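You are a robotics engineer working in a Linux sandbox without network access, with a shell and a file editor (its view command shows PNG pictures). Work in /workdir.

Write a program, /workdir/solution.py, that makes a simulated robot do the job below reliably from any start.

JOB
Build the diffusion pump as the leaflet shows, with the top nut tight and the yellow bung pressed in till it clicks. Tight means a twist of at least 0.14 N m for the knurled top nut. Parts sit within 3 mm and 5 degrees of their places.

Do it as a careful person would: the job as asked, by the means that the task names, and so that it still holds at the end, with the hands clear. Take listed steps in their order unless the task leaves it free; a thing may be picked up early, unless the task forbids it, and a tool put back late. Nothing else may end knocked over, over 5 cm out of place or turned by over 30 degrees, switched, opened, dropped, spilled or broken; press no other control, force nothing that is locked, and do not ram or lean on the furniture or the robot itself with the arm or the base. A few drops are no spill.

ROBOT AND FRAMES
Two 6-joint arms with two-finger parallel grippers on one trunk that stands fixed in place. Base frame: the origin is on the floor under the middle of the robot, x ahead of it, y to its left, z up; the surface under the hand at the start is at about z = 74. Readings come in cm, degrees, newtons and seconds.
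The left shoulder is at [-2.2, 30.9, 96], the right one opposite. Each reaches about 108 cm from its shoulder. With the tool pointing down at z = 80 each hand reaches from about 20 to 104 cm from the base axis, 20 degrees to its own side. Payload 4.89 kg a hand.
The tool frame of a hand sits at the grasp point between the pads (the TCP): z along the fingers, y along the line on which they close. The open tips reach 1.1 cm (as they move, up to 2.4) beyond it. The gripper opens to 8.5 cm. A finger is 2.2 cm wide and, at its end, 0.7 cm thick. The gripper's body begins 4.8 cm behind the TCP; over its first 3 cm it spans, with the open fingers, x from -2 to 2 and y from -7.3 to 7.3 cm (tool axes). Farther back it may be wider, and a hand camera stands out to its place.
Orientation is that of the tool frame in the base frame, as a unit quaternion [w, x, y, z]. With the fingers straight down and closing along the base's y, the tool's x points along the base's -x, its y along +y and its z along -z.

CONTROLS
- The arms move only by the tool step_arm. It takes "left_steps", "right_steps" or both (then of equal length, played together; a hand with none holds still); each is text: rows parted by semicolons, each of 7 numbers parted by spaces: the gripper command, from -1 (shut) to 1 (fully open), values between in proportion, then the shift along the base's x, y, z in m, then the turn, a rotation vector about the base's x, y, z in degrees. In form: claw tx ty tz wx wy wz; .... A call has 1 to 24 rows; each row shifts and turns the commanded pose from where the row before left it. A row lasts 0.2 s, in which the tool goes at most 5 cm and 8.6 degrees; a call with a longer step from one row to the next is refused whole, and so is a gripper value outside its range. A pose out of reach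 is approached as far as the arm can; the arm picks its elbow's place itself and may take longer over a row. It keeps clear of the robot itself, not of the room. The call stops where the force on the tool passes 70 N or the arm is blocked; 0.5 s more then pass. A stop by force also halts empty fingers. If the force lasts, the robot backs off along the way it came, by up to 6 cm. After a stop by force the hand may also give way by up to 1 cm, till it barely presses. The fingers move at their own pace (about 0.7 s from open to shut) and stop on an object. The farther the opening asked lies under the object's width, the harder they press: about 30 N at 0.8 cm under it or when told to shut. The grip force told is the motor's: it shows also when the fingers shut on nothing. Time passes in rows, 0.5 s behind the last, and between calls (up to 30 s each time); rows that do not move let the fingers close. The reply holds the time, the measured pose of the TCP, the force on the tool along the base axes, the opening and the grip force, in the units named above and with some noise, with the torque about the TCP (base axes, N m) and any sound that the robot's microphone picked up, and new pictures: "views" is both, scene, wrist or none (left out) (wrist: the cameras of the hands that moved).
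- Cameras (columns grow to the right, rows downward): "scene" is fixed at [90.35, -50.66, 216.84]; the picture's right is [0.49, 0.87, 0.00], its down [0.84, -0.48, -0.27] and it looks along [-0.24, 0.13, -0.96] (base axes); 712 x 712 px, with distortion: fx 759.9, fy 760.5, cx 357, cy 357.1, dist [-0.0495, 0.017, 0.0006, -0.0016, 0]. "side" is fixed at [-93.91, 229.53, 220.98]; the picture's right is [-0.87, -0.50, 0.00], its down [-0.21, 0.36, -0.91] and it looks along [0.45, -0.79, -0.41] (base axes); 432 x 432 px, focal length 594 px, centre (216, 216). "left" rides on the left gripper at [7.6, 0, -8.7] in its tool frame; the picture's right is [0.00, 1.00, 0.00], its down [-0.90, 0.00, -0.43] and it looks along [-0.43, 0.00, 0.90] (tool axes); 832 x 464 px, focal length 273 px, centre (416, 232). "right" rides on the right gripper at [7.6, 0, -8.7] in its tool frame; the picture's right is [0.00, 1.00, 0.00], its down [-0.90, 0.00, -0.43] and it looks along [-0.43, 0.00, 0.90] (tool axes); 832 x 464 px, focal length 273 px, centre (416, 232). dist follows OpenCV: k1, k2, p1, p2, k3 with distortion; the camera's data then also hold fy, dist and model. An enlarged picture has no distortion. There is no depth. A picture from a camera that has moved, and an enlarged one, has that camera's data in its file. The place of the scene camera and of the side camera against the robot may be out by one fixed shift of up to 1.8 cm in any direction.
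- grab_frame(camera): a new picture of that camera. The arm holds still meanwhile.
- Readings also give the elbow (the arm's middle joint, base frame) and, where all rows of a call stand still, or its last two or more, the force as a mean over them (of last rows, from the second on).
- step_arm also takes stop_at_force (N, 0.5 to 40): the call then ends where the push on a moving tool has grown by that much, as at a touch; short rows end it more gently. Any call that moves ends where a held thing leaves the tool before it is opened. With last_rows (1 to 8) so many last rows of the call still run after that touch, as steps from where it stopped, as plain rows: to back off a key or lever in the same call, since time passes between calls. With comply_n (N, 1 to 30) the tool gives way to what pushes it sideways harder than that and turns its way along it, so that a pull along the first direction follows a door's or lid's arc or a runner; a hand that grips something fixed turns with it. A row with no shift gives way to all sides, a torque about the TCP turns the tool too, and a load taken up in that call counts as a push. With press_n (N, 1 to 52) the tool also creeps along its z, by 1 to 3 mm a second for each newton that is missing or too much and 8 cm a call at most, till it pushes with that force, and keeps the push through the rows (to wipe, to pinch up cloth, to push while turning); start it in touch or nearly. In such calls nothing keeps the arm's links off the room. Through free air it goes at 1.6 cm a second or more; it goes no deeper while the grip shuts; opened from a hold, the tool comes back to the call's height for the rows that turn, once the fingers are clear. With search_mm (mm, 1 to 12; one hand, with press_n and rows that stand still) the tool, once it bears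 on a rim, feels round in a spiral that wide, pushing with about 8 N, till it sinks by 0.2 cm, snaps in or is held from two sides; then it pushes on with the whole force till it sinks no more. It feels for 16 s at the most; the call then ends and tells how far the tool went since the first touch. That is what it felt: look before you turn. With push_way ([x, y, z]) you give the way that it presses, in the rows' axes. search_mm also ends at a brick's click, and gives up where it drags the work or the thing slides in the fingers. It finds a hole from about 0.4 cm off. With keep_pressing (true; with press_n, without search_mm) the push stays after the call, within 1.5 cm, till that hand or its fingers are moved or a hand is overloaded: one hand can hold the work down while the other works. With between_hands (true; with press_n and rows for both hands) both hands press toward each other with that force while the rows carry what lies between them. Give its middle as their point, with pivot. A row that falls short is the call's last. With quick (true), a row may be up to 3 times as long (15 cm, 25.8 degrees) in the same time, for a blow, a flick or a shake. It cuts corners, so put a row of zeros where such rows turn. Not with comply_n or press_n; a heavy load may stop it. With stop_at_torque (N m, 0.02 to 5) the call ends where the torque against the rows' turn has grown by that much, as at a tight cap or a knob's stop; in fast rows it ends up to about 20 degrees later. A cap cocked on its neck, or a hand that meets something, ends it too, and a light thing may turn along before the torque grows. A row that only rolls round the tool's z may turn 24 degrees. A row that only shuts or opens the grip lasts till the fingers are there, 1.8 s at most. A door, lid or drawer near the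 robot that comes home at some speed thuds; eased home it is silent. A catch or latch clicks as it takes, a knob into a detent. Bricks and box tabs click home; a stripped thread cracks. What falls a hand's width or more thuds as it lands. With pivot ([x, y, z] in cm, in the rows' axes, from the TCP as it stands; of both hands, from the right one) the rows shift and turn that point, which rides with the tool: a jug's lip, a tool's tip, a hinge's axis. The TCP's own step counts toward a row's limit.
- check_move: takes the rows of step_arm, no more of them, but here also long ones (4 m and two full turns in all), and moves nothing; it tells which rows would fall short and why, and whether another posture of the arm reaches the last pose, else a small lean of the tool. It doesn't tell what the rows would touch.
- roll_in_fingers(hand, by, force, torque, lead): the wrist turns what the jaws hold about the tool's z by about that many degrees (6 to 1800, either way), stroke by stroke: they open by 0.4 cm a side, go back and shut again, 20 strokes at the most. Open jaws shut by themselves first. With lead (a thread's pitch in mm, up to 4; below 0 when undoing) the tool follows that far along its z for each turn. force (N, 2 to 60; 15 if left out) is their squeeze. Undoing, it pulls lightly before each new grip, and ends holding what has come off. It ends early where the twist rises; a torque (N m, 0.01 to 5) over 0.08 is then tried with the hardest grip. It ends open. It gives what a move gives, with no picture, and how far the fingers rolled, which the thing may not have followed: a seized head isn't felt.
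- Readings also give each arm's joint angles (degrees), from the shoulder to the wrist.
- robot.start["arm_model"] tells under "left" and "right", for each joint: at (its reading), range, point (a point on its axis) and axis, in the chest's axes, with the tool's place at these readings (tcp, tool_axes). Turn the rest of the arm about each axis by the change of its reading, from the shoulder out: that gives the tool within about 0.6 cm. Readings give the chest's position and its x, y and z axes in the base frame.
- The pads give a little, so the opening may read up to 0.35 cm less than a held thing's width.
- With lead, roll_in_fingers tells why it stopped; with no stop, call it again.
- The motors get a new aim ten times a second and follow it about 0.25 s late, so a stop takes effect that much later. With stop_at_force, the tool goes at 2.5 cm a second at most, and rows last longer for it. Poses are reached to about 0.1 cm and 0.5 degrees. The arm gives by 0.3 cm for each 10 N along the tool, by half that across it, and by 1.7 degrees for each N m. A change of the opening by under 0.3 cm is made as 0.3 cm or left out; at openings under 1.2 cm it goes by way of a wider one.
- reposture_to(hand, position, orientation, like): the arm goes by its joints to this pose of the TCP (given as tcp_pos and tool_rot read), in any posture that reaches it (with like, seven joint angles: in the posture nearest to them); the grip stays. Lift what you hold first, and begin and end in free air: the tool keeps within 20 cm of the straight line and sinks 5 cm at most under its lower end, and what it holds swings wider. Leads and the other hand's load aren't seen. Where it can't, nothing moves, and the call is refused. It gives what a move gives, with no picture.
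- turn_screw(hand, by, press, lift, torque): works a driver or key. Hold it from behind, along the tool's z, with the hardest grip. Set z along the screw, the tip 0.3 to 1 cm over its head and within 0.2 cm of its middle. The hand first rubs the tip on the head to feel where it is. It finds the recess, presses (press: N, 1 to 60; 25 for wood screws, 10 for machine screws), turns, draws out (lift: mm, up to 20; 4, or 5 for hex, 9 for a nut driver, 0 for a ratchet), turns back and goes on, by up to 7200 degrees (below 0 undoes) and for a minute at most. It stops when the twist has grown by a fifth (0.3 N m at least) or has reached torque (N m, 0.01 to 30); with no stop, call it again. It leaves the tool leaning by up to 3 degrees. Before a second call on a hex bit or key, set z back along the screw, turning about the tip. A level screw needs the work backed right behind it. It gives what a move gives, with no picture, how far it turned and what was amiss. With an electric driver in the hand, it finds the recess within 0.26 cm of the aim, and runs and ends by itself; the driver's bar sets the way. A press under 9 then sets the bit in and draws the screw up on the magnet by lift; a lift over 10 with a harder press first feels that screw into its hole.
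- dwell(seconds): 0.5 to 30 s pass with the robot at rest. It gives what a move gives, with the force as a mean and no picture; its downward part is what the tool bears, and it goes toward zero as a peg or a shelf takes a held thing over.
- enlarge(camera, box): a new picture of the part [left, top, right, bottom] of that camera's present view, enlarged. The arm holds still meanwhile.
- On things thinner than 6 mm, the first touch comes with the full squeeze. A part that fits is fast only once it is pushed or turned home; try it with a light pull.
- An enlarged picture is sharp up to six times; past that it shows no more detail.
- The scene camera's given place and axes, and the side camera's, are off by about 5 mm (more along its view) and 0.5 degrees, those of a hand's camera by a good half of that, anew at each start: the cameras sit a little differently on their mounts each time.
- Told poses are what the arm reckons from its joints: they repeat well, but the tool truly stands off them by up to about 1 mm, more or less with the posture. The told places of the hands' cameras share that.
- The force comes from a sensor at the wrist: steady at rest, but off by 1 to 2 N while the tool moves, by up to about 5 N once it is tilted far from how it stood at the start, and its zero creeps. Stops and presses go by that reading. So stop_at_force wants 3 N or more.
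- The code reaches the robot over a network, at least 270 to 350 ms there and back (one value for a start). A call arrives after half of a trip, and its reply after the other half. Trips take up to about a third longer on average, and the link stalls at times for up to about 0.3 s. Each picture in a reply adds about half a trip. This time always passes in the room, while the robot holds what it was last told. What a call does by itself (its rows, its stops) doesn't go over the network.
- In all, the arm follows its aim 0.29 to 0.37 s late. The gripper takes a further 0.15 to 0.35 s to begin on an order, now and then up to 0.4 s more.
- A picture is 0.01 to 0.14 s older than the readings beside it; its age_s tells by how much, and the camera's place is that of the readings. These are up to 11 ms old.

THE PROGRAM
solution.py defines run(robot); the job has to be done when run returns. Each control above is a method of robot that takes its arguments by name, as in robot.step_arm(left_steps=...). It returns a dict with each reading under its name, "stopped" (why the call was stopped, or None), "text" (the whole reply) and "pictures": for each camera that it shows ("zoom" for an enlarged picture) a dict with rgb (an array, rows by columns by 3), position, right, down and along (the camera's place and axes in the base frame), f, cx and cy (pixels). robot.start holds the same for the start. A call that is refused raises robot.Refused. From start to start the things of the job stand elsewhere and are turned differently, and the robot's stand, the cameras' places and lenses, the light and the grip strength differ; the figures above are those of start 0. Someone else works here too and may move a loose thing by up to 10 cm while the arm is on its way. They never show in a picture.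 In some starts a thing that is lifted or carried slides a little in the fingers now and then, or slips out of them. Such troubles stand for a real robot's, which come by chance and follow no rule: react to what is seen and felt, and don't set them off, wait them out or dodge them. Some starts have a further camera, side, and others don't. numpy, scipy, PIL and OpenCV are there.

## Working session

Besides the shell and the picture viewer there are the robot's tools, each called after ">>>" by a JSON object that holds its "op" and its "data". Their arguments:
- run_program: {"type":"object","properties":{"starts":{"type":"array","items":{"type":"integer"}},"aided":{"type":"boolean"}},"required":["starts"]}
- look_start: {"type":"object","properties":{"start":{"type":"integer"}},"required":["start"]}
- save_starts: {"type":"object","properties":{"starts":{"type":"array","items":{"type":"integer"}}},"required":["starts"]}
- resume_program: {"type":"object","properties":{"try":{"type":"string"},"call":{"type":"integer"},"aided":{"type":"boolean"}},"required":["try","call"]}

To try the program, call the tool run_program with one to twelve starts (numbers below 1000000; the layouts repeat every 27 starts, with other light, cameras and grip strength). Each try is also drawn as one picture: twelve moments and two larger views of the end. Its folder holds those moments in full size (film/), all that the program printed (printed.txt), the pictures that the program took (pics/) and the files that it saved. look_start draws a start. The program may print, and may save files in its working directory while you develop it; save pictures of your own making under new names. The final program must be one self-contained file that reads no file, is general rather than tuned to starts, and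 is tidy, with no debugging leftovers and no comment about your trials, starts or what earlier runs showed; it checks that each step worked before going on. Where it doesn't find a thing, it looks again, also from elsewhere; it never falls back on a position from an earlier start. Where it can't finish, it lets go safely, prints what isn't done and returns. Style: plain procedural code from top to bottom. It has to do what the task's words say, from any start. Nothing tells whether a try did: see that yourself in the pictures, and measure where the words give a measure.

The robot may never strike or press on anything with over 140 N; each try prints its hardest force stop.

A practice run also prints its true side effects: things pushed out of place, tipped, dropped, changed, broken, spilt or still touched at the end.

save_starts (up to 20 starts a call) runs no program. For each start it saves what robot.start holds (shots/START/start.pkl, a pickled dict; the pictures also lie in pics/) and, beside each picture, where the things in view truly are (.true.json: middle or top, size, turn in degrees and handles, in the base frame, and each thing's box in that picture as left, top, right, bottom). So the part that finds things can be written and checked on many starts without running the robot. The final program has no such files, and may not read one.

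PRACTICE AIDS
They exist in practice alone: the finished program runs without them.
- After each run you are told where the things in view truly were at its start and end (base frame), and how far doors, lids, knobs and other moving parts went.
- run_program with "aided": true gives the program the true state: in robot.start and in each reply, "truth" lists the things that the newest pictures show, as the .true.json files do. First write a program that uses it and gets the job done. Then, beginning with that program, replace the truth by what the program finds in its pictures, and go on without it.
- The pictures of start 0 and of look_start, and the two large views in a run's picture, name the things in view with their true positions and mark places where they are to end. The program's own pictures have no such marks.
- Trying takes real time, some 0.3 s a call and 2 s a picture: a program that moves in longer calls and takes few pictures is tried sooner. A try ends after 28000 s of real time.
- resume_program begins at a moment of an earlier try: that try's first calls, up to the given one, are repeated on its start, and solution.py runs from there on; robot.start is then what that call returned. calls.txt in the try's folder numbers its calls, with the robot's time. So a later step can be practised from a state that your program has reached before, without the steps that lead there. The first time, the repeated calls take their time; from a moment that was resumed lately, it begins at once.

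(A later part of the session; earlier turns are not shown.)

```bash
cd /workdir && cat src/e_find.py
```

```text
# ---------------------------------------------------------------- finding things

def photograph(hand):
    picture = world["robot"].grab_frame(camera=hand)["pictures"][hand]
    return make_view(picture, world["mount"][hand], gap_of(hand))


def close_up(hand, point, size):
    """An enlarged view that shows about this many cm round the point."""
    position, axes = measured(hand)
    eye, camera_axes = mounted((position + axes @ CAMERA_AT, axes @ CAMERA_AXES), world["mount"][hand])
    wide = {"eye": eye, "axes": camera_axes, "f": CAMERA_F, "middle": CAMERA_MIDDLE}
    half = np.clip(size / 2 * pixels_per_cm(wide, point), 40, 225) * CAMERA_MIDDLE / CAMERA_MIDDLE[1]
    middle = np.clip(project(wide, point), half, 2 * CAMERA_MIDDLE - half)
    box = [int(round(value)) for value in (*(middle - half), *(middle + half))]
    picture = world["robot"].enlarge(camera=hand, box=box)["pictures"]["zoom"]
    return make_view(picture, world["mount"][hand], gap_of(hand))


def fit_borders(views, borders, frame, span):
    """The frame in which the borders (start, end, bright side) run between dark and bright, and their contrast."""
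    lines = [np.linspace(start, end, int(np.linalg.norm(np.subtract(end, start)) / 1.5)) for start, end, _ in borders]
    points = np.concatenate(lines)
    sides = np.concatenate([np.tile(border[2], (len(line), 1)) for border, line in zip(borders, lines)])
    for step, angle, width in ((1.6, 4.0, 1.5), (0.5, 1.0, 0.7), (0.15, 0.3, 0.35)):
        frames = frame + grid((span, step), (span, step), (3 * angle, angle))
        total, count = np.zeros(len(frames)), np.zeros(len(frames))
        for view in views:
            light = np.where(view["open"] > 0, np.log(view["rgb"].mean(2) + 10), np.nan)
            for chunk in np.array_split(np.arange(len(frames)), 1 + len(frames) // 2000):
                bright, dark = (lookup(light, project(view, to_base(frames[chunk, None], points + way * sides)), np.nan)
                                for way in (width, -width))
                total[chunk] += np.nansum(np.clip(bright - dark, -0.8, 0.8), 1)
                count[chunk] += np.isfinite(bright - dark).sum(1)
        frame, span = frames[total.argmax()], 1.3 * step
    return frame, total.max() / max(count[total.argmax()], 0.4 * len(points))


def fit_bench(views, frame, span):
    depth, width = 0.6 * BENCH_SIZE[0], BENCH_SIZE[1]
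    borders = [((0, 0, 0), (0, width, 0), (-1, 0, 0)), ((0, 0, 0), (depth, 0, 0), (0, -1, 0)),
               ((0, width, 0), (depth, width, 0), (0, 1, 0))]
    return fit_borders(views, borders, frame, span)


def fit_leaflet(views, frame, span):
    half, rise = LEAFLET_WIDTH / 2, 9.0
    borders = [((0, -half, 0.3), (0, half, 0.3), unit(np.array([LEAFLET_SLOPE, 0, 1])))]
    borders += [((0, y, 0.3), (LEAFLET_SLOPE * rise, y, rise), (0, -np.sign(y), 0)) for y in (-half, half)]
    return fit_borders(views, borders, frame, span)


MAP_SCALE, MAP_LEVEL = 4, 1.2


def map_cells(points, eye=None):
    """Where points lie on the bench map; with an eye, where they hide the bench from it."""
    if eye is not None:
        points = eye + (points - eye) * (eye[2] - BENCH_Z - MAP_LEVEL) / np.maximum(eye[2] - points[..., 2:], 1.0)
    return to_frame(world["bench"], points)[..., 1::-1] * MAP_SCALE


def map_point(cell):
    return to_base(world["bench"], [cell[1] / MAP_SCALE, cell[0] / MAP_SCALE, MAP_LEVEL])


def bench_map(view):
    """The view redrawn as a plan of the bench, and where that plan shows neither furniture nor the boiler."""
    rows, columns = np.mgrid[:BENCH_SIZE[0] * MAP_SCALE, :BENCH_SIZE[1] * MAP_SCALE] / MAP_SCALE
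    points = to_base(world["bench"], np.stack([rows, columns, 0 * rows + MAP_LEVEL], -1))
    pixels = project(view, points).astype(np.float32)
    colours = cv2.remap(view["rgb"], pixels[..., 0], pixels[..., 1], cv2.INTER_LINEAR)
    rays = unit(points - view["eye"])
    seen = lookup(view["open"], pixels) * (rays[..., 2] < -0.42) * (rays @ view["axes"][:, 2] > 0.3)
    seen = cv2.erode(seen.astype(np.uint8), np.ones((5, 5), np.uint8))
    seen[:12], seen[-24:], seen[:, :12], seen[:, -12:] = 0, 0, 0, 0
    blocks = [to_base(world["bench"], [(x, y, z) for x in (FILE_CORNER[0] - 1, BENCH_SIZE[0])
                                       for y in (0, FILE_CORNER[1] + 1) for z in (0, FILE_CORNER[2])])]
    if "leaflet" in world:
        side = [(0, 0), (LEAFLET_DEPTH, 0), (LEAFLET_SLOPE * LEAFLET_HEIGHT, LEAFLET_HEIGHT), (LEAFLET_DEPTH, LEAFLET_HEIGHT / 2)]
        blocks.append(to_base(world["leaflet"], [(x, y * LEAFLET_WIDTH, z) for x, z in side for y in (-0.5, 0.5)]))
    if "boiler" in world:
        blocks.append(to_base(world["boiler"], grid((1, 1), (1, 1), (1, 1)) * [PLATE_X + 0.3, PLATE_Y + 0.3, PLATE_TOP]))
    for block in blocks:
        cover(seen, map_cells(block, view["eye"]), 2)
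    hide(seen, all_posts(world["loose"]), view["eye"])
    return colours, seen


def hide(mask, posts, eye, grow=2):
    for x, y, radius, top in posts:
        ring = radius * heading(np.arange(0, 360, 20.0))
        cover(mask, map_cells(np.concatenate([ring + [x, y, BENCH_Z], ring + [x, y, top]]), eye), grow)


def patches(mask, least):
    """The middles of the mask's patches of at least so many square cm, the largest first."""
    _, _, stats, middles = cv2.connectedComponentsWithStats(mask.astype(np.uint8))
    areas = stats[1:, cv2.CC_STAT_AREA] / MAP_SCALE ** 2
    return [map_point(middles[1 + index]) for index in np.argsort(-areas) if areas[index] >= least]


def standing_out(colours, seen):
    """Where the plan is sharply brighter, or more coloured, than the bench round it."""
    value = colours.max(2)
    ground = cv2.medianBlur(np.where(seen > 0, value, np.median(value[seen > 0])).astype(np.uint8), 11 * MAP_SCALE + 1)
    darkest_near = cv2.erode(np.where(seen > 0, value, 255).astype(np.uint8), np.ones((7, 7), np.uint8))
    bright = (value > 1.25 * ground + 12) & (value > 1.4 * darkest_near + 12)
    marked = (seen > 0) & (bright | (colours[..., 0] - colours[..., 2] > 0.4 * value + 10))
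    return cv2.morphologyEx(marked.astype(np.uint8), cv2.MORPH_CLOSE, np.ones((3, 3), np.uint8))


def find_bench():
    """Finds the bench by its edges, from near the robot. Gives the views."""
    glide("left", REST["left"])
    views = []
    for aside in ([0, 0, 0, 0, 0], [0, 8, 6, 0, -10], [4, 20, 6, 0, -10]):
        glide("right", REST["right"] + aside)
        views.append(photograph("right"))
        bench, contrast = fit_bench(views, np.array([35.0, -80.0, 0.0]), 36)
        if contrast > 0.3:
            world["bench"] = bench
            return views
    raise Trouble("the bench was not found")


def find_leaflet_and_boiler():
    """Finds the leaflet by its edges and the boiler by its blue plate. Gives the views and the boiler's rough foot."""
    views = []
    for spot in ((25, 63, 0), (33, 50, 0), (33, 76, 0), (18, 70, 0)):
        travel("right", np.r_[to_base(world["bench"], spot)[:2], BENCH_Z + 38, 0, 25])
        views.append(photograph("right"))
        middle = to_base(world["bench"], [BENCH_SIZE[0] - 28, BENCH_SIZE[1] / 2, 0])
        world["leaflet"], contrast = fit_leaflet(views, np.r_[middle[:2], world["bench"][2]], 24)
        colours, seen = bench_map(views[-1])
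        blue = (seen > 0) & (colours[..., 2] > 1.4 * colours[..., 0] + 12)
        plates = patches(cv2.morphologyEx(blue.astype(np.uint8), cv2.MORPH_CLOSE, np.ones((35, 35), np.uint8)), 30)
        if contrast > 0.4 and plates:
            foot = np.r_[plates[0][:2], BENCH_Z]
            score, (foot, _) = locate(close_up("right", foot + 4 * UP, 22), "boiler", (foot, UP), 4.0, 1.0)
            if score > 0.35:
                return views, np.r_[foot[:2], BENCH_Z]
    raise Trouble("the leaflet and the boiler were not both found")


def learn_cell():
    """Finds the fixed things, and fits them again once the right camera's place on the hand is known."""
    bench_views = find_bench()
    leaflet_views, foot = find_leaflet_and_boiler()
    measure_boiler(foot)
    for view in bench_views + leaflet_views:
        view["eye"], view["axes"] = mounted(view["told"], world["mount"]["right"])
    world["bench"], _ = fit_bench(bench_views, world["bench"], 3)
    world["leaflet"], _ = fit_leaflet(leaflet_views, world["leaflet"], 3)


def measure_boiler(foot):
    """Looks at the boiler from several sides, to learn its axis and how the right camera sits on the hand."""
    world["boiler"] = np.r_[foot[:2], world["bench"][2] - 90]
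    for swing in (0, 30, -30):
        views = []
        for yaw, back, side, height in ((0, 2, 0, 28), (-90, 2, 0, 23), (0, 2, 7, 22), (90, 2, 0, 23), (0, 0, 0, 20)):
            pose = np.r_[to_base([*foot[:2], yaw + swing], [-back, side, height]), yaw + swing, 0]
            if clearance("right", pose, OPEN) > 1.5:
                travel("right", pose)
                views.append(close_up("right", foot + 8 * UP, 0.7 * height))
        if len(views) >= 3:
            mount, feet, scores = fit_mount(views, foot)
            if min(scores) > 0.45:
                break
    else:
        raise Trouble("the boiler could not be measured")
    angles = np.arange(-180, 180, 1.5)
    ports = PORT_OUT * heading(angles)
    fits = sum(agreement(view, "port", (foot + PORT_TOP * UP, UP), ports, 6.0) for view, foot in zip(views, feet))
    world["mount"]["right"], world["boiler"] = mount, np.r_[feet[-1][:2], angles[fits.argmax()]]


def recognise(hand, point, names, size):
    """Takes a close look at this point and notes which of the parts is there. Gives its name, if any fits."""
    view = close_up(hand, point, size)
    noted = {name: place for name, place in world["loose"].items()
             if name in names and np.linalg.norm(middle_of(name, place) - point) < 2.5}
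    fits = [(GOOD_FIT, None, None)]

    def consider(name, score, place, trust):
        floor = ground_level(middle_of(name, place), [*PARTS, "pump"])
        if colour_fits(view, name, place) and place[0][2] + underside(name, place[1]) > floor - 0.3:
            fits.append((score + trust, name, place))

    for name in names:
        score, place = locate(view, name, resting(name, point, UP), 1.8)
        consider(name, score, top_end_first(view, name, place) if name in world["last seen"] else place, 0.0)
    for name, place in noted.items():
        if perched(name, place):
            consider(name, *locate(view, name, place, 0.6), 0.15)
    if max(fit[0] for fit in fits) < 0.75:
        for name in (name for name in names if name in noted or may_have_fallen(name)):
            spread, trust = (3.0, 0.1) if name == "barrel" else (2.0, -0.05)
            for tilt in FALLEN_TILTS[name]:
                consider(name, *locate_fallen(view, name, point, tilt, spread), trust)
    _, name, place = max(fits, key=lambda fit: fit[0])
    if name:
        note_loose(name, place)
    return name


def may_have_fallen(name):
    return name in world["last seen"] and name not in world["loose"]


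def perched(name, place):
    """Whether the part lies on or leans against something, not in one of the ways that it rests on the bench."""
    foot, axis = place
    return (foot[2] + underside(name, axis) > BENCH_Z + 0.3
            or all(abs(angle_between(axis, UP) - tilt) > 4 for tilt in (0, 180, *FALLEN_TILTS[name])))


def small_parts():
    return [name for name in PARTS if name != "barrel" and name not in world["built"]]


def find_barrel(hand, view, points):
    """Looks whether the barrel stands or lies where it would show at one of these points."""
    fits = []
    for point in points:
        low, *spots = on_level(view, np.tile(project(view, point), (3, 1)), BENCH_Z + np.array([[4.0], [8.0], [12.0]]))
        standing = [resting("barrel", spot, UP) for spot in (low, *spots)]
        fits.append(search(view, "barrel", standing, grid((3.5, 0.3), (3.5, 0.3)), 0.3))
        if may_have_fallen("barrel"):
            fits.append(locate_fallen(view, "barrel", low, 90, 4.5))
    fits = [(score, place) for score, place in fits if score > 0.3 and colour_fits(view, "barrel", place)]
    for _, place in sorted(fits, key=lambda fit: -fit[0])[:2]:
        if measure(hand, "barrel", place):
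            return


def view_size(name):
    return 17 if name == "barrel" else 2 * RADIUS[name] + 4


def measure(hand, name, place):
    """Takes a close look at a part near this place and notes where it is. Tells whether it was there."""
    return recognise(hand, middle_of(name, place), [name] if name == "barrel" else small_parts(), view_size(name)) == name


def learn_left_camera(name, place):
    """Learns how the left camera sits on its hand, from a part that the right camera has measured."""
    view = close_up("left", middle_of(name, place), view_size(name))
    _, seen = locate(view, name, place, 0.9, 0.9)
    score, seen = refine([view], name, seen, TUMBLING[[0, 1, 2, 5]], (8, 5, 3, 2))
    if score > GOOD_FIT + 0.1:
        world["mount"]["left"] = np.r_[(middle_of(name, place) - middle_of(name, seen)) @ view["told"][1], 0, 0, 0]


def note_loose(name, place):
    """Notes a part's place, and forgets any other part that was thought to be there."""
    for other, other_place in list(world["loose"].items()):
        if np.linalg.norm(middle_of(other, other_place) - middle_of(name, place)) < 0.6 * (RADIUS[name] + RADIUS[other]):
            forget(other)
    world["loose"][name] = place


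def scan(hand):
    """Brings the list of loose parts up to date with what the hand's camera sees. Gives the spots that stay unexplained."""
    view = photograph(hand)
    colours, seen = bench_map(view)
    marked = standing_out(colours, seen)

    def unexplained():
        rest = marked.copy()
        hide(rest, [post for item in world["loose"].items() for post in part_posts(*item)], view["eye"], 3)
        return patches(rest, 0.9)

    for name, place in list(world["loose"].items()):
        if name in world["loose"] and plainly_gone(view, seen, marked, name, place) and not measure(hand, name, place):
            forget(name)
    if "barrel" not in world["built"]:
        find_barrel(hand, view, unexplained())
    tried = []
    while len(tried) < 16:
        fresh = [point for point in unexplained() if all(np.linalg.norm(point - old) > 1 for old in tried)]
        if not fresh:
            break
        tried.append(fresh[0])
        recognise(hand, fresh[0], small_parts(), 9)
    return unexplained()


def forget(name):
    if name in world["loose"]:
        world["last seen"][name] = middle_of(name, world["loose"].pop(name))


def plainly_gone(view, seen, marked, name, place):
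    """Whether the part's place is in full view and shows no part."""
    spot, free = np.ones_like(seen), seen.copy()
    hide(spot, part_posts(name, place), view["eye"], 0)
    hide(free, all_posts([name]), view["eye"])
    spot = spot == 0
    return spot.any() and free[spot].mean() > 0.9 and marked[spot].mean() < 0.1


def survey(wanted, yaw, distance):
    """Looks over the bench until the wanted parts are found. Gives the spots that stayed unexplained."""
    spots = [(x, y, 0) for x, y in ((40, 63), (42, 36), (42, 92), (60, 30), (60, 98), (20, 40), (20, 86))]
    lost = [np.r_[world["last seen"][name][:2], BENCH_Z] for name in wanted if name in world["last seen"]]
    odd = []
    for point in lost + list(to_base(world["bench"], spots)):
        if any(name not in world["loose"] for name in wanted) and look_at("right", point, distance, yaw):
            odd += scan("right")
    return odd


def best_perch(views, name, point, span):
    """The best fit of the part within span of the point, on or against anything there, in two of the views."""
    tilts = [tilt for tilt in (0, 15, 30, 50, 70, 90, 130, 150, 165, 180) if tilt <= max(FALLEN_TILTS[name])]
    spots = np.r_[point[:2], 0] + grid((span, 0.3), (span, 0.3))
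    skin = np.concatenate([r * heading(np.arange(0, 360, 30.0)) + z * UP for r, z in SECTION[name] + [(0, 0)]])
    reach = int((span + HEIGHT[name] + RADIUS[name]) / 0.2)
    ground = ground_level(np.r_[point[:2], 0] + grid((0.2 * reach, 0.2), (0.2 * reach, 0.2)), [name]).reshape(2 * reach + 1, -1)
    hits = []
    for axis in np.concatenate([tilted_axes(tilt, 20 if tilt > 20 else 40) for tilt in tilts]):
        feet, around = spots - axis * [1, 1, 0] * HEIGHT[name] / 2, skin @ frame_of(axis).T
        feet[:, 2] = (lookup(ground, (feet[:, None] + around - point)[..., 1::-1] / 0.2 + reach) - around[:, 2]).max(1)
        scores = np.array([agreement(view, name, (np.r_[point[:2], BENCH_Z + 1], axis), feet - np.r_[point[:2], BENCH_Z + 1],
                                     0.3 * pixels_per_cm(view, point)) for view in views])
        best = np.sort(scores, 0)[-2:].sum(0).argmax()
        pair = scores[:, best].argsort()[-2:]
        hits.append((scores[pair, best].sum(), (feet[best], axis), [views[index] for index in pair]))
    fits = [(0.0, None)]
    for _, place, pair in sorted(hits, key=lambda hit: -hit[0])[:12]:
        score, place = refine(pair, name, place, TUMBLING, (9, 6, 4, 3, 2))
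        place = top_end_first(pair[1], name, place)
        middle = middle_of(name, place)
        in_the_rod = off_axis(middle) < 1 and middle[2] < BENCH_Z + ROD_TOP
        if not in_the_rod and all(colour_fits(view, name, place) for view in pair):
            fits.append((score, place))
    return max(fits, key=lambda fit: fit[0])


def hunt(name, point, span):
    """Looks from all sides for a part that may lean on or lie on other things near the point."""
    use("right")
    views = []
    for yaw in (0, 80, 150, -80):
        if look_at("right", point + 2 * UP, 19, yaw, at_hand(name, point)):
            view = close_up("right", point + 2 * UP, 2 * span + 2 * RADIUS[name])
            if all(np.linalg.norm(view["eye"] - other["eye"]) > 4 for other in views):
                views.append(view)
    if len(views) > 1:
        score, place = best_perch(views, name, point, span)
        if score > GOOD_FIT + 0.15:
            world["loose"][name] = place


def find(name, looks):
    """Looks for a part that is not where it was, in ever more places. Tells whether it is known now."""
    for yaw, distance in looks:
        if name in world["loose"]:
            break
        use("right")
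        odd = survey([name], yaw, distance)
        last = world["last seen"].get(name, on_axis(BENCH_Z))
        spots = [(on_axis(BENCH_Z), 9.0)]
        for point in sorted(odd, key=lambda point: np.linalg.norm(point - last)):
            if all(np.linalg.norm(point - other) > 3 for other, _ in spots):
                spots.append((point, 3.0))
        for point, span in spots[:4]:
            if name not in world["loose"]:
                hunt(name, point, span + 3 * (name == "barrel"))
    return name in world["loose"]
```

```bash
cd /workdir && cat src/f_handle.py
```

```text
# ---------------------------------------------------------------- picking up and setting down

def grip_poses(hand, name, place, leans):
    """The poses at which the hand can grip a part at this place, and the way its top then points in the tool frame."""
    foot, axis = place
    poses = poses_toward(hand, foot, leans, np.degrees(np.arctan2(axis[1], axis[0])) if abs(axis[2]) < 0.998 else 0.0)
    crosswise = abs(heading(poses[:, 3] + 90) @ axis)
    poses = poses[(abs(axis[2]) > 0.9) | (crosswise < 0.02) | (crosswise > 0.97) & (name != "barrel")]
    axes = tool_axes(poses)
    along, top = axes[..., 2], axis @ axes
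    to_hand_over = (top[:, 2] > 0.9) & (2 * RADIUS[name] < FINGER_WIDTH)
    pads = np.select([abs(top[:, 1]) > 0.7, to_hand_over], [HEIGHT[name] / 2, 0.15], TIP_LEVEL[name] + 0.7)
    tips = foot + pads[:, None] * axis + 0.7 * along
    overhang = TIP_LEVEL[name] - 0.25 + 1.1 * abs(top[:, 0]) - (tips - foot) @ axis
    tips += (np.maximum(overhang, 0) * (top[:, 2] < -0.5))[:, None] * axis
    lowest = foot[2] + underside(name, axis) + (0.3 if perched(name, place) else 0.15)
    tips[:, 2] = np.maximum(tips[:, 2], lowest + 1.1 * abs(axes[:, 2, 0]))
    poses[:, :3] = tips - finger_reach(grip_width(name, top))[:, None] * along
    return poses, top


def slant_in_hand(top):
    """By how many degrees a part's top points away from the palm."""
    return np.degrees(np.arccos(np.clip(-top[..., 2], -1, 1)))


def detour(hand, name, top):
    """A cost for the handling that has to follow a grip before the part can go on to the pump."""
    slant, square = slant_in_hand(top), abs(top[..., 1]) < 0.08
    ways = [(slant < 4) & (hand == "right"), slant < STEEPEST + SETTLES[name], slant > 174]
    return np.select([square & way for way in ways], [0, 60, 120], 200)


def approach_room(hand, poses, gap, without):
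    """The least room on the way down to each pose and up again."""
    way = [backed_off(poses, back, rise) for back in (0, 1.5, 3.5, 6, HOVER) for rise in (0, LIFT)]
    return clearance(hand, way, gap, without=without).min(0)


def choose_grip(name, place):
    """The cost, hand, pose and opening of the grip that suits the part best; a cost of infinity if none is free."""
    without = at_hand(name, place[0])
    best = (np.inf, None, None, None)
    for hand, leans, least in (("right", (0,), 0), ("right", (15, 30, 45, -15, -30, -45), 60), ("left", (0, 15, 30, 45, -15, -30, -45), 150)):
        if best[0] < least:
            continue
        poses, top = grip_poses(hand, name, place, leans)
        widths = grip_width(name, top)
        blind = ~in_sight(backed_off(poses, HOVER), middle_of(name, place), without)
        costs = detour(hand, name, top) + 90 * (hand == "left") + 150 * blind + abs(poses[:, 4]) / 2 + abs(poses[:, 3]) / 10
        costs += sum(40 * (abs(poses[:, 3] - yaw) < 25) for *tried, yaw in world["failed grips"] if tried == [name, hand])
        for width in np.unique(widths):
            for slack, narrow in ((2.4, 0), (1.3, 13), (0.7, 60)):
                chosen, gap = np.flatnonzero(widths == width), min(width + slack, OPEN)
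                room = approach_room(hand, poses[chosen], gap, without)
                cost = costs[chosen] + narrow + 50 * np.maximum(1.3 - room, 0) + np.select([room < -0.1, room < 0.15], [np.inf, 200], 0)
                if cost.min() < best[0]:
                    best = (cost.min(), hand, poses[chosen[cost.argmin()]], gap)
    return best


def like_places(name):
    """The part's place, and the same end for end if it lies on its side and its ends are alike."""
    place = world["loose"][name]
    return [place, end_for_end(name, place)] if name in SAME_BOTH_WAYS and place[1][2] < 0.7 else [place]


def hover_over(name):
    """Brings a hand over the part and measures it there. Gives the hand, its pose for the grip and the part's place."""
    for _ in range(4):
        _, hand, pose, gap, planned = min(((*choose_grip(name, place), place) for place in like_places(name)), key=lambda grip: grip[0])
        if hand is None:
            raise Trouble("no hand can get at it")
        use(hand)
        set_gap(hand, gap)
        travel(hand, backed_off(pose, HOVER))
        if not world["mount"][hand].any():
            learn_left_camera(name, planned)
        scan(hand)
        if name not in world["loose"] or not measure(hand, name, world["loose"][name]):
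            world["failed grips"].append((name, hand, pose[3]))
            forget(name)
            raise Trouble("it is not where it was")
        place = min(like_places(name), key=lambda place: angle_between(place[1], planned[1]))
        if np.linalg.norm(place[0] - planned[0]) < 1.2 and angle_between(place[1], planned[1]) < 10:
            poses, _ = grip_poses(hand, name, place, [pose[4]])
            pose = poses[abs(poses[:, 3] - pose[3]).argmin()]
            if approach_room(hand, pose[None], gap, at_hand(name, place[0]))[0] > -0.15:
                return hand, pose, place
    raise Trouble("it does not keep its place")


def shut_on(hand, name, place):
    """Grips the part between the fingers, checks its width and notes how it sits."""
    position, axes = measured(hand)
    middle, top = (middle_of(name, place) - position) @ axes * [1, 0, 1], place[1] @ axes
    opening = gap_of(hand)
    set_gap(hand, 0)
    found = gap_of(hand)
    if abs(found - grip_width(name, top) + 0.05) > 0.3:
        set_gap(hand, opening)
        raise Trouble(f"the fingers shut to {found:.1f} cm, which is not its width")
    top = unit(top * np.select([abs(top[1]) < 0.08, abs(top[1]) > 0.7], [np.array([1, 0, 1]), np.array([0, 1, 0])], 1))
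    world["held"][hand] = name, middle - top * HEIGHT[name] / 2, top


def take(name):
    """Grips the part where it lies. Gives the hand that holds it."""
    hand, pose, place = hover_over(name)
    glide(hand, backed_off(pose, HOVER))
    try:
        touched = feel_to(hand, backed_off(pose, 0.8), 5) or feel_to(hand, pose, 5, 0.2)
        if touched and np.linalg.norm(pose_of(hand)[:3] - pose[:3]) > 0.25:
            raise Trouble("the fingers met something on the way down")
        shut_on(hand, name, place)
    except Trouble:
        glide(hand, backed_off(pose, HOVER), 0.5)
        if measure(hand, name, place):
            world["failed grips"].append((name, hand, pose[3]))
            hunt(name, np.r_[middle_of(name, place)[:2], BENCH_Z], 3.0)
        else:
            forget(name)
        raise
    forget(name)
    return hand


def lift(hand):
    """Lifts the part; by feel past the boiler's side port, and draws it out if it catches under that."""
    pose = pose_of(hand)
    rise, step = (PORT_TOP + 0.5, 0.25) if off_axis(pose) < PORT_OUT + 5 else (LIFT, 0.5)
    for _ in range(3):
        if not feel_to(hand, backed_off(pose, 0, rise), 10, step):
            return glide(hand, backed_off(pose, HOVER, LIFT), 0.6)
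        ways = backed_off(pose, 0, 0.2) + np.pad(1.5 * heading(np.arange(0, 360, 15.0)), ((0, 0), (0, 2)))
        pose = ways[clearance(hand, ways, gap_of(hand), world["held"][hand]).argmax()]
        feel_to(hand, pose, 10, step)
    set_gap(hand, gap_of(hand) + 1)
    feel_to(hand, backed_off(pose, HOVER), 10)
    raise Trouble("it is caught under something")


def held_place(hand):
    _, foot, axis = world["held"][hand]
    position, axes = measured(hand)
    return position + axes @ foot, axes @ axis


def measure_held(hand):
    """Finds how the part sits in the fingers now. Tells whether it could be made out."""
    name, _, top = world["held"][hand]
    position, axes = measured(hand)
    place = held_place(hand)
    if name == "barrel":
        view = close_up(hand, place[0] + 9.5 * place[1], 15)
    else:
        view = close_up(hand, middle_of(name, place), 2 * RADIUS[name] + 3)
    shifts, nod = np.pad(axes.T, ((0, 0), (0, 3))), np.r_[0, 0, 0, 3 * axes[:, 1]]
    _, steady = search(view, name, [place], grid((0.4, 0.04), (0.2, 0.04)) @ axes.T, 0.05)
    steady_score, steady = refine([view], name, steady, shifts[:2])
    pivot = position + axes[:, 2] * (finger_reach(grip_width(name, top)) - 0.7)
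    tilts = [turn(angle * axes[:, 1]) for angle in np.arange(-36, 37, 3 if name == "barrel" else 6)]
    _, slid = search(view, name, [(pivot + tilt @ (place[0] - pivot), tilt @ place[1]) for tilt in tilts],
                     grid((1.5, 0.1), (0.15 if world["mount"][hand].any() else 0.6, 0.15), (1.6, 0.16)) @ axes.T, 0.1)
    score, slid = max((refine([view], name, start, np.vstack([shifts, nod]), (8, 5, 3, 2)) for start in (steady, slid)),
                      key=lambda fit: fit[0])
    moved = abs((slid[0] - steady[0]) @ axes[:, 2]) > 0.22 or angle_between(slid[1], steady[1]) > (0.7 if name == "barrel" else 2.5)
    if not (score > steady_score + 0.12 or moved and score > steady_score):
        score, slid = steady_score, steady
    if score > 0.3:
        world["held"][hand] = name, (slid[0] - position) @ axes, slid[1] @ axes
    return score > 0.3


def lean_for(hand, tilt):
    """The hand's lean at which the held part is tilted so far from upright."""
    top = world["held"][hand][2]
    return 0.0 if abs(top[1]) > 0.7 else (np.degrees(np.arctan2(-top[0], -top[2])) - tilt + 180) % 360 - 180


def carrying(hand, point, yaw=None, tilt=0.0):
    """The poses, or the one at this yaw, at which the held part has this tilt and would rest on the point."""
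    name, foot, top = world["held"][hand]
    lean = lean_for(hand, tilt)
    poses = poses_toward(hand, point, [lean]) if yaw is None else np.r_[point, yaw, lean]
    axis = tool_axes([0, 0, 0, 0, lean]) @ top
    poses[..., :3] -= tool_axes(poses) @ (foot + top * HEIGHT[name] / 2) + (underside(name, axis) - axis[2] * HEIGHT[name] / 2) * UP
    return poses


def settled(name, spot, axis):
    """The place that a part takes when it is let go on this spot with its top pointing this way."""
    return resting(name, spot, np.sign(axis[2]) * UP if abs(axis[2]) > 0.6 else unit(axis * [1, 1, 0]))


def free_spot(hand, tilt):
    """A spot and a yaw at which the hand can leave the part where the right hand has an easy grip on it."""
    name, _, top = world["held"][hand]
    spots = to_base(world["bench"], grid((15, 3), (36, 3)) + [30, BENCH_SIZE[1] / 2, 0])
    spots = spots[free_space(spots + 0.5 * UP) > OUTERMOST[name] + 4 + HEIGHT[name] / 2 * (abs(tilt) > 5)]
    ways = np.linalg.norm(spots - pose_of(hand)[:3], axis=1) + 1.5 * np.linalg.norm(spots - on_axis(BENCH_Z), axis=1)
    for spot in spots[np.argsort(ways)]:
        poses = carrying(hand, spot + 0.6 * UP, None, tilt)[::4]
        poses = poses[approach_room(hand, poses, OPEN, ()) > 1.5]
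        for pose in sorted(poses, key=lambda pose: abs(pose[3] - pose_of(hand)[3])):
            place = settled(name, spot, tool_axes(pose) @ top)
            regrips, tops = grip_poses("right", name, place, (0,) if place[1][2] else (-45, 45))
            easy = detour("right", name, tops) <= 120
            if (approach_room("right", regrips[easy], OPEN, ()) > 1.5).sum() >= min(4, easy.sum() / 4):
                return spot, pose[3]
    raise Trouble("there is no free spot to put it on")


def set_down(hand):
    """Puts the held part on a free spot of the bench, so that it stands if the hand can lean that far, and lets go."""
    name = world["held"][hand][0]
    lean = lean_for(hand, 0)
    tilt = lean - np.clip(lean, -STEEPEST, STEEPEST)
    if abs(tilt) > SETTLES[name] + 3:
        tilt = min((180, 90, -90), key=lambda tilt: abs(lean_for(hand, tilt)))
    spot, yaw = free_spot(hand, tilt)
    use(hand)
    travel(hand, backed_off(carrying(hand, spot, yaw, tilt), HOVER, LIFT))
    measure_held(hand)
    if abs(lean_for(hand, tilt)) > STEEPEST + 4:
        raise Trouble("it has turned in the fingers")
    glide(hand, carrying(hand, spot + 2 * LIFT * UP, yaw, tilt), 0.6)
    if not feel_to(hand, carrying(hand, spot + 1.3 * UP, yaw, tilt), 4):
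        feel_to(hand, carrying(hand, spot - 1.0 * UP, yaw, tilt), 4, 0.12)
    world["loose"][name] = settled(name, spot, held_place(hand)[1])
    set_gap(hand, gap_of(hand) + 2.4)
    glide(hand, backed_off(pose_of(hand), HOVER), 0.6)


def meeting_place():
    """A point low over the bench, far from its edges, and a yaw at which the two hands have room to face each other."""
    spots = grid((9, 3), (18, 3), (6, 2)) + [21, 91, 26]
    spots = spots[np.argsort(np.linalg.norm((spots - [27, 80, 16]) * [1, 1, 3], axis=1))]
    poses = np.array([[*spot, yaw, 90] for spot in to_base(world["bench"], spots) for yaw in (40, 30, 50)])
    free = True
    for hand in OTHER:
        way = np.array([backed_off(poses * [1, 1, 1, 1, ARM_SIDE[hand]], back, -2) for back in (-2, 6, 12, 18)])
        free &= (clearance(hand, way, OPEN).min(0) > 2) & (free_space(way[..., :3]).min(0) > 10)
    if not free.any():
        raise Trouble("there is no room for the hands to meet")
    return poses[free][0, :3], poses[free][0, 3]


def hand_over(giver):
    """Passes a part that is held by its foot to the other hand, which takes it by its top. Gives that hand."""
    taker, name = OTHER[giver], world["held"][giver][0]
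    point, yaw = meeting_place()
    use(giver)
    travel(giver, carrying(giver, point, yaw, 90 * ARM_SIDE[giver]))
    measure_held(giver)
    if slant_in_hand(world["held"][giver][2]) < 173:
        raise Trouble("it has turned in the fingers")
    glide(giver, carrying(giver, point, yaw, 90 * ARM_SIDE[giver]), 0.5)
    foot, axis = held_place(giver)
    covered = (measured(giver)[0] - foot) @ axis + finger_reach(gap_of(giver))
    level = max(TIP_LEVEL[name], covered + 0.25) if gap_of(giver) < FINGER_WIDTH else TIP_LEVEL[name]
    grip = np.r_[foot + axis * (level + finger_reach(WIDTH[name])), yaw, 90 * ARM_SIDE[taker]]
    ready, crossed = backed_off(grip, 11), tool_axes(grip) @ turn(90 * UP)
    set_gap(taker, WIDTH[name] + 2.4)
    travel(taker, ready)
    try:
        steer(taker, ready[:3], crossed, 14)
        check_hold(giver)
        if steer(taker, backed_off(grip, 3)[:3], crossed, 16, stop_at_force=5) or steer(taker, grip[:3], crossed, 12, stop_at_force=5):
            raise Trouble("the hands met something")
        shut_on(taker, name, (foot, axis))
        set_gap(giver, gap_of(giver) + 2.4)
    finally:
        for axes in (crossed, tool_axes(ready)):
            if steer(taker, ready[:3], axes, 14):
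                steer(taker, ready[:3], axes, 14)
    check_hold(taker)
    glide(giver, backed_off(pose_of(giver), 6))
    return taker


def move_aside(name):
    hand = take(name)
    lift(hand)
    set_down(hand)
```

```bash
cd /workdir && cat src/g_build.py src/z_debug.py ev.py
```

```text
# ---------------------------------------------------------------- building

def entry_height(name):
    """The height at which the part's foot first meets the pump."""
    return max([BENCH_Z + ROD_TOP] + [SEAT[built] + HEIGHT[built] for built in world["built"]])


def lowest_foot(name):
    """How low the hand takes the part's foot: to its seat, its thread or its catch, unless the palm would meet the rod."""
    if name == "top nut":
        return BENCH_Z + ROD_TOP - 0.5
    if name == "bung":
        return entry_height(name) - 0.1
    palm_limit = BENCH_Z + ROD_TOP - 4.3 - carrying("right", on_axis(0), 0)[2]
    return max(SEAT[name], palm_limit)


def choose_yaw(name):
    """The yaw at which the hand has room to lower the part on to the pump, as near to straight ahead as may be."""
    poses = np.stack([carrying("right", on_axis(z)) for z in np.linspace(lowest_foot(name), entry_height(name) + 3, 6)])
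    room = clearance("right", poses, min(WIDTH[name] + 1.4, OPEN), without=["pump"]).min(0)
    if room.max() < 0.3:
        raise Trouble("there is no room for the hand over the pump")
    return poses[0, (abs(poses[0, :, 3]) / 10 + 50 * np.maximum(1.5 - room, 0)).argmin(), 3]


def descend(name, shift, yaw):
    """Feels its way down the pump's axis, slowly where the part enters and where it seats. Tells whether it got there."""
    entry, lowest = entry_height(name), lowest_foot(name)
    threaded = entry - 0.7 - SKIRT_HOLLOW * ("skirt" in name)
    for z, step, force in ((threaded, 0.13, 10), (lowest + 0.6, 0.4, 10), (lowest - 0.3, 0.13, 6)):
        z = max(z, lowest - 0.3)
        if z < held_place("right")[0][2] - 0.05 and feel_to("right", carrying("right", on_axis(z) + shift, yaw), force, step):
            break
    return held_place("right")[0][2] < lowest + (0.2 if name == "top nut" else 0.35)


def lower_on(name):
    """Lowers the held part over the rod until it is as low as the hand can take it."""
    entry = entry_height(name)
    yaw = choose_yaw(name)
    use("right")
    travel("right", carrying("right", on_axis(entry + 3), yaw))
    for ahead, aside in ((0, 0), (0, 0), (0.15, 0), (-0.15, 0), (0, 0.13), (0, -0.13), (0.28, 0), (-0.28, 0)):
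        if not measure_held("right"):
            raise Trouble("it can't be made out in the fingers")
        _, foot, top = world["held"]["right"]
        if slant_in_hand(top) > 20 or abs(foot[0]) > 1.5 + 0.2 * HEIGHT[name]:
            raise Trouble("it has slid too far in the fingers")
        shift = ahead * heading(yaw) + aside * heading(yaw + 90)
        glide("right", carrying("right", on_axis(entry + 0.9) + shift, yaw), 0.4)
        if descend(name, shift, yaw):
            return
        print(f"{name}: caught {held_place('right')[0][2] - lowest_foot(name):.1f} cm too high")
        glide("right", carrying("right", on_axis(entry + 3) + shift, yaw), 0.4)
    raise Trouble("it does not go on")


def tighten_nut():
    """Rolls the nut down its thread until the twist has risen to the torque."""
    height = held_place("right")[0][2] + TIP_LEVEL["top nut"] + finger_reach(WIDTH["top nut"])
    set_gap("right", WIDTH["top nut"] + 0.9)
    glide("right", np.r_[on_axis(height), pose_of("right")[3], 0], 0.3)
    for _ in range(6):
        reply = call("roll_in_fingers", hand="right", by=1800, lead=NUT_PITCH_MM, torque=NUT_TORQUE, force=20)
        if "torque asked for" in str(reply["stopped"]):
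            return
    raise Trouble("it did not come tight")


def press_bung():
    """Presses the bung in until it clicks."""
    for force in (35, 45, 52):
        reply = call("step_arm", right_steps=";".join(["-1 0 0 0 0 0 0"] * 8), press_n=force, push_way=[0, 0, -1])
        if "snap" in reply["text"] or "click" in reply["text"]:
            return
    raise Trouble("it did not click")


def finish(name):
    """Tightens or presses home what needs it, opens the fingers and lifts the hand off the pump."""
    world["last seen"][name] = on_axis(SEAT[name])
    try:
        if name == "top nut":
            tighten_nut()
        if name == "bung":
            press_bung()
    finally:
        set_gap("right", WIDTH[name] + 1.4)
        pose = pose_of("right")
        glide("right", np.r_[pose[:2], max(entry_height(name), SEAT[name] + HEIGHT[name]) + 6.5, pose[3:]], 0.6)
        set_gap("right", OPEN)


def height_on_pump(name):
    """How far over its seat the present view shows the part on the pump's axis; None where it is not seen there."""
    seat = on_axis(SEAT[name])
    view = close_up("right", seat + 0.8 * HEIGHT[name] * UP, 15 if name == "barrel" else 2 * RADIUS[name] + 3.5)
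    score, place = search(view, name, [(seat + 0.6 * UP, UP)], grid((0.08, 0.04), (0.08, 0.04), (0.85, 0.05)), 0.04)
    return place[0][2] - seat[2] if score > GOOD_FIT and colour_fits(view, name, place) else None


def seek_on_pump(name, here):
    """How far over its seat the part is seen, from here if that is asked, or else from other sides."""
    over = height_on_pump(name) if here else None
    for yaw in (0, 80, -80):
        if over is None and look_at("right", on_axis(SEAT[name] + HEIGHT[name]), 15, yaw, ["pump"]):
            over = height_on_pump(name)
    return over


def clear_way(name):
    """Moves the nearest other part aside that a hand can get at."""
    middle = middle_of(name, world["loose"][name])
    distance = {other: np.linalg.norm((middle_of(other, place) - middle)[:2]) - HEIGHT[other]
                for other, place in world["loose"].items() if other != name}
    for other in sorted(distance, key=distance.get):
        if distance[other] < 10 and choose_grip(other, world["loose"][other])[1]:
            return move_aside(other)
    forget(name)
    raise Trouble("no hand can get at it")


def find_in_barrel(name):
    """Lifts the barrel aside, in case the part has fallen into it. Tells whether the part is known now."""
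    if "barrel" not in world["loose"] or not may_have_fallen(name):
        return False
    spot = middle_of("barrel", world["loose"]["barrel"])
    move_aside("barrel")
    world["last seen"][name] = spot
    return find(name, LOOKS[:1])


def advance(name):
    """Takes the part one stage nearer to its place. Tells whether it was let go of on the pump."""
    for hand in OTHER:
        if world["held"][hand]:
            set_down(hand)
    if all(choose_grip(name, place)[1] is None for place in like_places(name)):
        clear_way(name)
        return False
    hand = take(name)
    if hand == "right" and name in FASTENED and off_axis(held_place(hand)[0]) < 0.4:
        finish(name)
        return True
    lift(hand)
    if slant_in_hand(world["held"][hand][2]) > 174:
        hand = hand_over(hand)
    if detour(hand, name, world["held"][hand][2]) > 0:
        set_down(hand)
        return False
    lower_on(name)
    finish(name)
    return True


def fit_part(name):
    """Takes one part from the bench to its place, and looks for it anew after a mishap."""
    let_go_on_pump = False
    for _ in range(16):
        try:
            if name not in world["loose"] and not any(world["held"].values()):
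                use("right")
                at_pump = name in world["last seen"] and off_axis(world["last seen"][name]) < 3
                over = seek_on_pump(name, let_go_on_pump) if at_pump else None
                if over is not None and over < 0.3 and (let_go_on_pump or name not in FASTENED):
                    return
                if over is not None:
                    world["loose"][name] = on_axis(SEAT[name] + over), UP
                if not (find(name, LOOKS[:2]) or find_in_barrel(name) or find(name, LOOKS[2:])):
                    break
            let_go_on_pump = False
            let_go_on_pump = advance(name)
        except Trouble as trouble:
            print(f"{name}: {trouble}")
    if not let_go_on_pump:
        raise Trouble(f"the {name} could not be fitted")
    print(f"{name}: it was felt to go on and is seen nowhere else")


def withdraw():
    """Puts down whatever is held and takes both hands away from the bench."""
    for hand in OTHER:
        if world["held"][hand]:
            set_down(hand)
    for hand in OTHER:
        travel(hand, REST[hand])


def run(robot):
    world.update({"robot": robot, "reply": robot.start, "built": [], "loose": {}, "last seen": {}, "failed grips": [],
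                  "held": dict.fromkeys(OTHER), "claw": dict.fromkeys(OTHER, 1.0),
                  "mount": dict.fromkeys(OTHER, np.zeros(6))})
    try:
        learn_cell()
        for yaw, distance in LOOKS:
            survey(PARTS, yaw, distance)
        for name in PARTS:
            fit_part(name)
            world["built"].append(name)
            print(f"{name}: in place")
    except (Trouble, robot.Refused) as trouble:
        print(f"Stopped: {trouble}. Not done: {', '.join(name for name in PARTS if name not in world['built'])}.")
    try:
        if "bench" in world:
            withdraw()
    except (Trouble, robot.Refused) as trouble:
        print(f"The hands could not be withdrawn: {trouble}.")


# ---- debug layer
import pickle, time, os, builtins
np.set_printoptions(precision=2, suppress=True, linewidth=200)
NM={'splash plate':'splash plate','large chimney':'large chimney','large jet skirt':'large skirt','medium chimney':'medium chimney','medium jet skirt':'medium skirt','small chimney':'small chimney','small jet skirt':'small skirt','copper cold cap':'cold cap','pump barrel':'barrel','knurled top nut':'top nut','inlet bung':'bung'}
DBG={'truth':{},'n':0,'log':open('log.txt','w'),'calls':0}
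def log(*a):
    builtins.print(f"[{DBG['calls']} {world['reply']['t']:.0f}]",*a,file=DBG['log'],flush=True)
def print(*a):
    log('>>',*a)
    if 'in place' not in str(a[0]): builtins.print(*a)
def tr(name):
    t=DBG['truth'].get(name); return '' if t is None else f"TRUE {t['centre']} {t['tilt']}"
class Spy:
    def __init__(s,r): s.r=r;s.start=r.start;s.Refused=r.Refused
    def __getattr__(s,k):
        def f(**kw):
            r=getattr(s.r,k)(**kw);DBG['calls']+=1
            for t in r.get('truth',[]) or []:
                n=NM.get(t['name'],t['name']);o=DBG['truth'].get(n)
                held=[h[0] for h in world['held'].values() if h]
                if o and n not in held and n!=DBG.get('part') and np.linalg.norm(np.subtract(o['centre'],t['centre']))>.3 and n not in world['built']: log('   truth moved',n,o['centre'],t['centre'],t['tilt'])
                DBG['truth'][n]=t
            heard=[l for l in r['text'].split('\n') if l.startswith('heard')]
            if r.get('stopped') or heard: log('   ',k,str(r.get('stopped')).replace('the force on the tool changed by as much as was asked','FORCE').split('; the commanded')[0],heard,*[r.get(('left' if 'left_steps' in kw else 'right')+q) for q in('_tcp_pos','_ft_force','_torque','_finger_gap')])
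            return r
        return f
_make_view=make_view
def make_view(picture,mount,gap):
    v=_make_view(picture,mount,gap);DBG['n']+=1;v['id']=DBG['n'];DBG['view']=v
    os.makedirs('views',exist_ok=True)
    pic={k:(cv2.imencode('.jpg',x[...,::-1],[1,96])[1] if k=='rgb' else x) for k,x in picture.items()}
    pickle.dump((pic,mount,gap,{k:x for k,x in world.items() if k not in('robot','solids','reply')},{k:x for k,x in world['reply'].items() if k not in('pictures','text','arm_model')},dict(DBG['truth'])),open(f"views/{DBG['n']:03d}.pkl",'wb'))
    return v
def wrap(fn,after):
    g=globals();f=g[fn]
    def w(*a,**k):
        r=f(*a,**k);after(r,*a,**k);return r
    g[fn]=w
SC=[]
wrap('refine',lambda r,v,n,*a,**k:SC.append((round(float(r[0]),2),n)))
def sc(top=3):
    s=sorted(SC,reverse=True)[:top] if top else list(SC);SC.clear();return f"v{DBG['n']} "+' '.join(f'{n}:{x}' for x,n in s)
wrap('fit_borders',lambda r,*a:log('borders',r[0],round(r[1],2)))
wrap('fit_mount',lambda r,*a:log('mount',r[0],r[1][-1],np.array(r[2]),sc()))
wrap('measure_boiler',lambda r,*a:log('boiler',world['boiler']))
wrap('recognise',lambda r,h,p,*a:log('  recognise',h,p,r,sc(),*((middle_of(r,world['loose'][r]),world['loose'][r][1],tr(r)) if r else ())))
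wrap('choose_grip',lambda r,n,p:log('grip',n,r))
wrap('best_perch',lambda r,v,n,p,s:log('>> perch',n,p,s,[x['id'] for x in v],round(r[0],2),r[1] and (middle_of(n,r[1]),r[1][1]),tr(n),sc()))
wrap('learn_left_camera',lambda r,*a:log('>> left camera',world['mount']['left'],sc()))
wrap('meeting_place',lambda r:log('>> meet',r))
wrap('hand_over',lambda r,h:log('>> handed',r,world['held'][r]))
wrap('shut_on',lambda r,h,n,p:log('  shut',h,n,pose_of(h),gap_of(h),world['held'][h][1:]))
wrap('look_at',lambda r,*a:log('look',pose_of(a[0]),r))
def _held(r,h):
    n,f,a=world['held'][h];p,A=measured(h)
    log('  held',n,f-[0,0,TIP_LEVEL[n]+finger_reach(WIDTH[n])],'tilt',round(float(np.degrees(np.arctan2(-a[0],-a[2]))),1),sc(0),'mid',p+A@(f+a*HEIGHT[n]/2),tr(n),'gap',gap_of(h))
wrap('measure_held',_held)
wrap('lower_on',lambda r,n:log('  lowered',n,held_place('right')[0],round(lowest_foot(n),2),world['reply']['right_ft_force']))
LAST={}
wrap('search',lambda r,*a:LAST.update(s=round(float(r[0]),2)))
wrap('height_on_pump',lambda r,n:log('  seat',n,r if r is None else round(r,2),LAST['s'],sc(),tr(n)))
wrap('set_down',lambda r,h:log('>> set down',h,pose_of(h)))
_fit=fit_part
def fit_part(n):
    DBG['part']=n;return _fit(n)
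_run=run
def run(robot):
    t=time.time();_run(Spy(robot));builtins.print('built',len(world['built']),'t',world['reply']['t'],'views',DBG['n'],'real',round(time.time()-t))
import sys,glob,re
for d in sorted(glob.glob(f'/workdir/runs/{sys.argv[1]}_start*'),key=lambda d:int(d.split('start')[-1])):
    L=open(d+'/log.txt').read().split('\n');print('==',d.split('/')[-1],L[-2][:12],'false zooms',sum(' None v' in l for l in L))
    lo={}
    for l in L:
        m=re.search(r'recognise \w+ \[.*?\] (.+?) v\d+ .+?:([\d.]+)(?: .+?:([\d.]+))?',l)
        if m and m[1]!='None': lo['rec']=min(lo.get('rec',9),float(m[2]));lo['margin']=min(lo.get('margin',9),round(float(m[2])-float(m[3] or 0),2))
        m=re.search(r'seat .+? (-?[\d.]+|None) ([\d.]+) v',l)
        if m: lo['seat']=min(lo.get('seat',9),float(m[2]));lo['dz']=max(lo.get('dz',0),abs(float(m[1])) if m[1]!='None' else 9)
        m=re.search(r'held .+? \[(.*?)\] tilt (-?[\d.]+)',l)
        if m:
            v=[float(x) for x in m[1].split()]
            if max(map(abs,v))>.3 or abs(float(m[2]))>2: print(l[:210])
        if ('>>' in l and 'in place' not in l) or 'truth moved' in l or ('heard' in l and 'snap' not in l) or ('step_arm' in l and 'FORCE' not in l and 'snap' not in l): print(l[:210])
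    print('  ',lo,'snap',sum('snap' in l for l in L),'torque',sum('rose to the torque' in l for l in L))
```

>>> {"op": "run_program", "data": {"starts": [1], "aided": true}}

```text
start 1: the program ran to its end; ended at 733 s after 284 calls; force stops 0; side effects: none; picture: runs/016_start1/film.png
truly, at the start (base frame, cm): splash plate middle [77.9, -2.3, 74.4], turned 65.0 degrees; large chimney middle [50.8, -27.1, 75.2], turned 12.0 degrees; large jet skirt middle [63.7, -45.9, 74.7], turned -16.0 degrees; medium chimney middle [68.3, -6.7, 75.1], turned 163.0 degrees; medium jet skirt middle [79.7, -48.8, 74.7], turned -47.0 degrees; small chimney middle [62.6, -2.9, 75.0], turned 103.0 degrees; small jet skirt middle [65.5, -54.1, 74.7], turned -63.0 degrees; copper cold cap middle [81.2, -69.4, 74.8], turned -46.0 degrees; pump barrel middle [67.5, -17.6, 80.2], turned -167.0 degrees; knurled top nut middle [52.9, -45.1, 74.6], turned 170.0 degrees; inlet bung middle [80.7, -37.6, 75.2], turned 142.0 degrees
truly, at the end (base frame, cm): splash plate middle [71.7, -31.0, 77.8], turned 67.0 degrees; large chimney middle [71.6, -31.0, 79.5], turned 3.0 degrees; large jet skirt middle [71.6, -31.0, 80.5], turned -14.0 degrees; medium chimney middle [71.6, -30.9, 82.4], turned 142.0 degrees; medium jet skirt middle [71.6, -30.9, 83.3], turned -46.0 degrees; small chimney middle [71.6, -31.0, 85.1], turned 107.0 degrees; small jet skirt middle [71.7, -30.9, 85.9], turned -63.0 degrees; copper cold cap middle [71.6, -31.0, 87.5], turned -46.0 degrees; pump barrel middle [71.6, -31.0, 83.6], turned -167.0 degrees; knurled top nut middle [71.6, -31.0, 87.3], turned 129.0 degrees; inlet bung middle [71.6, -31.0, 90.3], turned 134.0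 degrees; diffusion pump leaflet middle [97.4, -27.8, 87.3], turned -89.0 degrees
The hands could not be withdrawn: there is no room for the arm where it should go.
built 11 t 732.1 views 70 real 302
```

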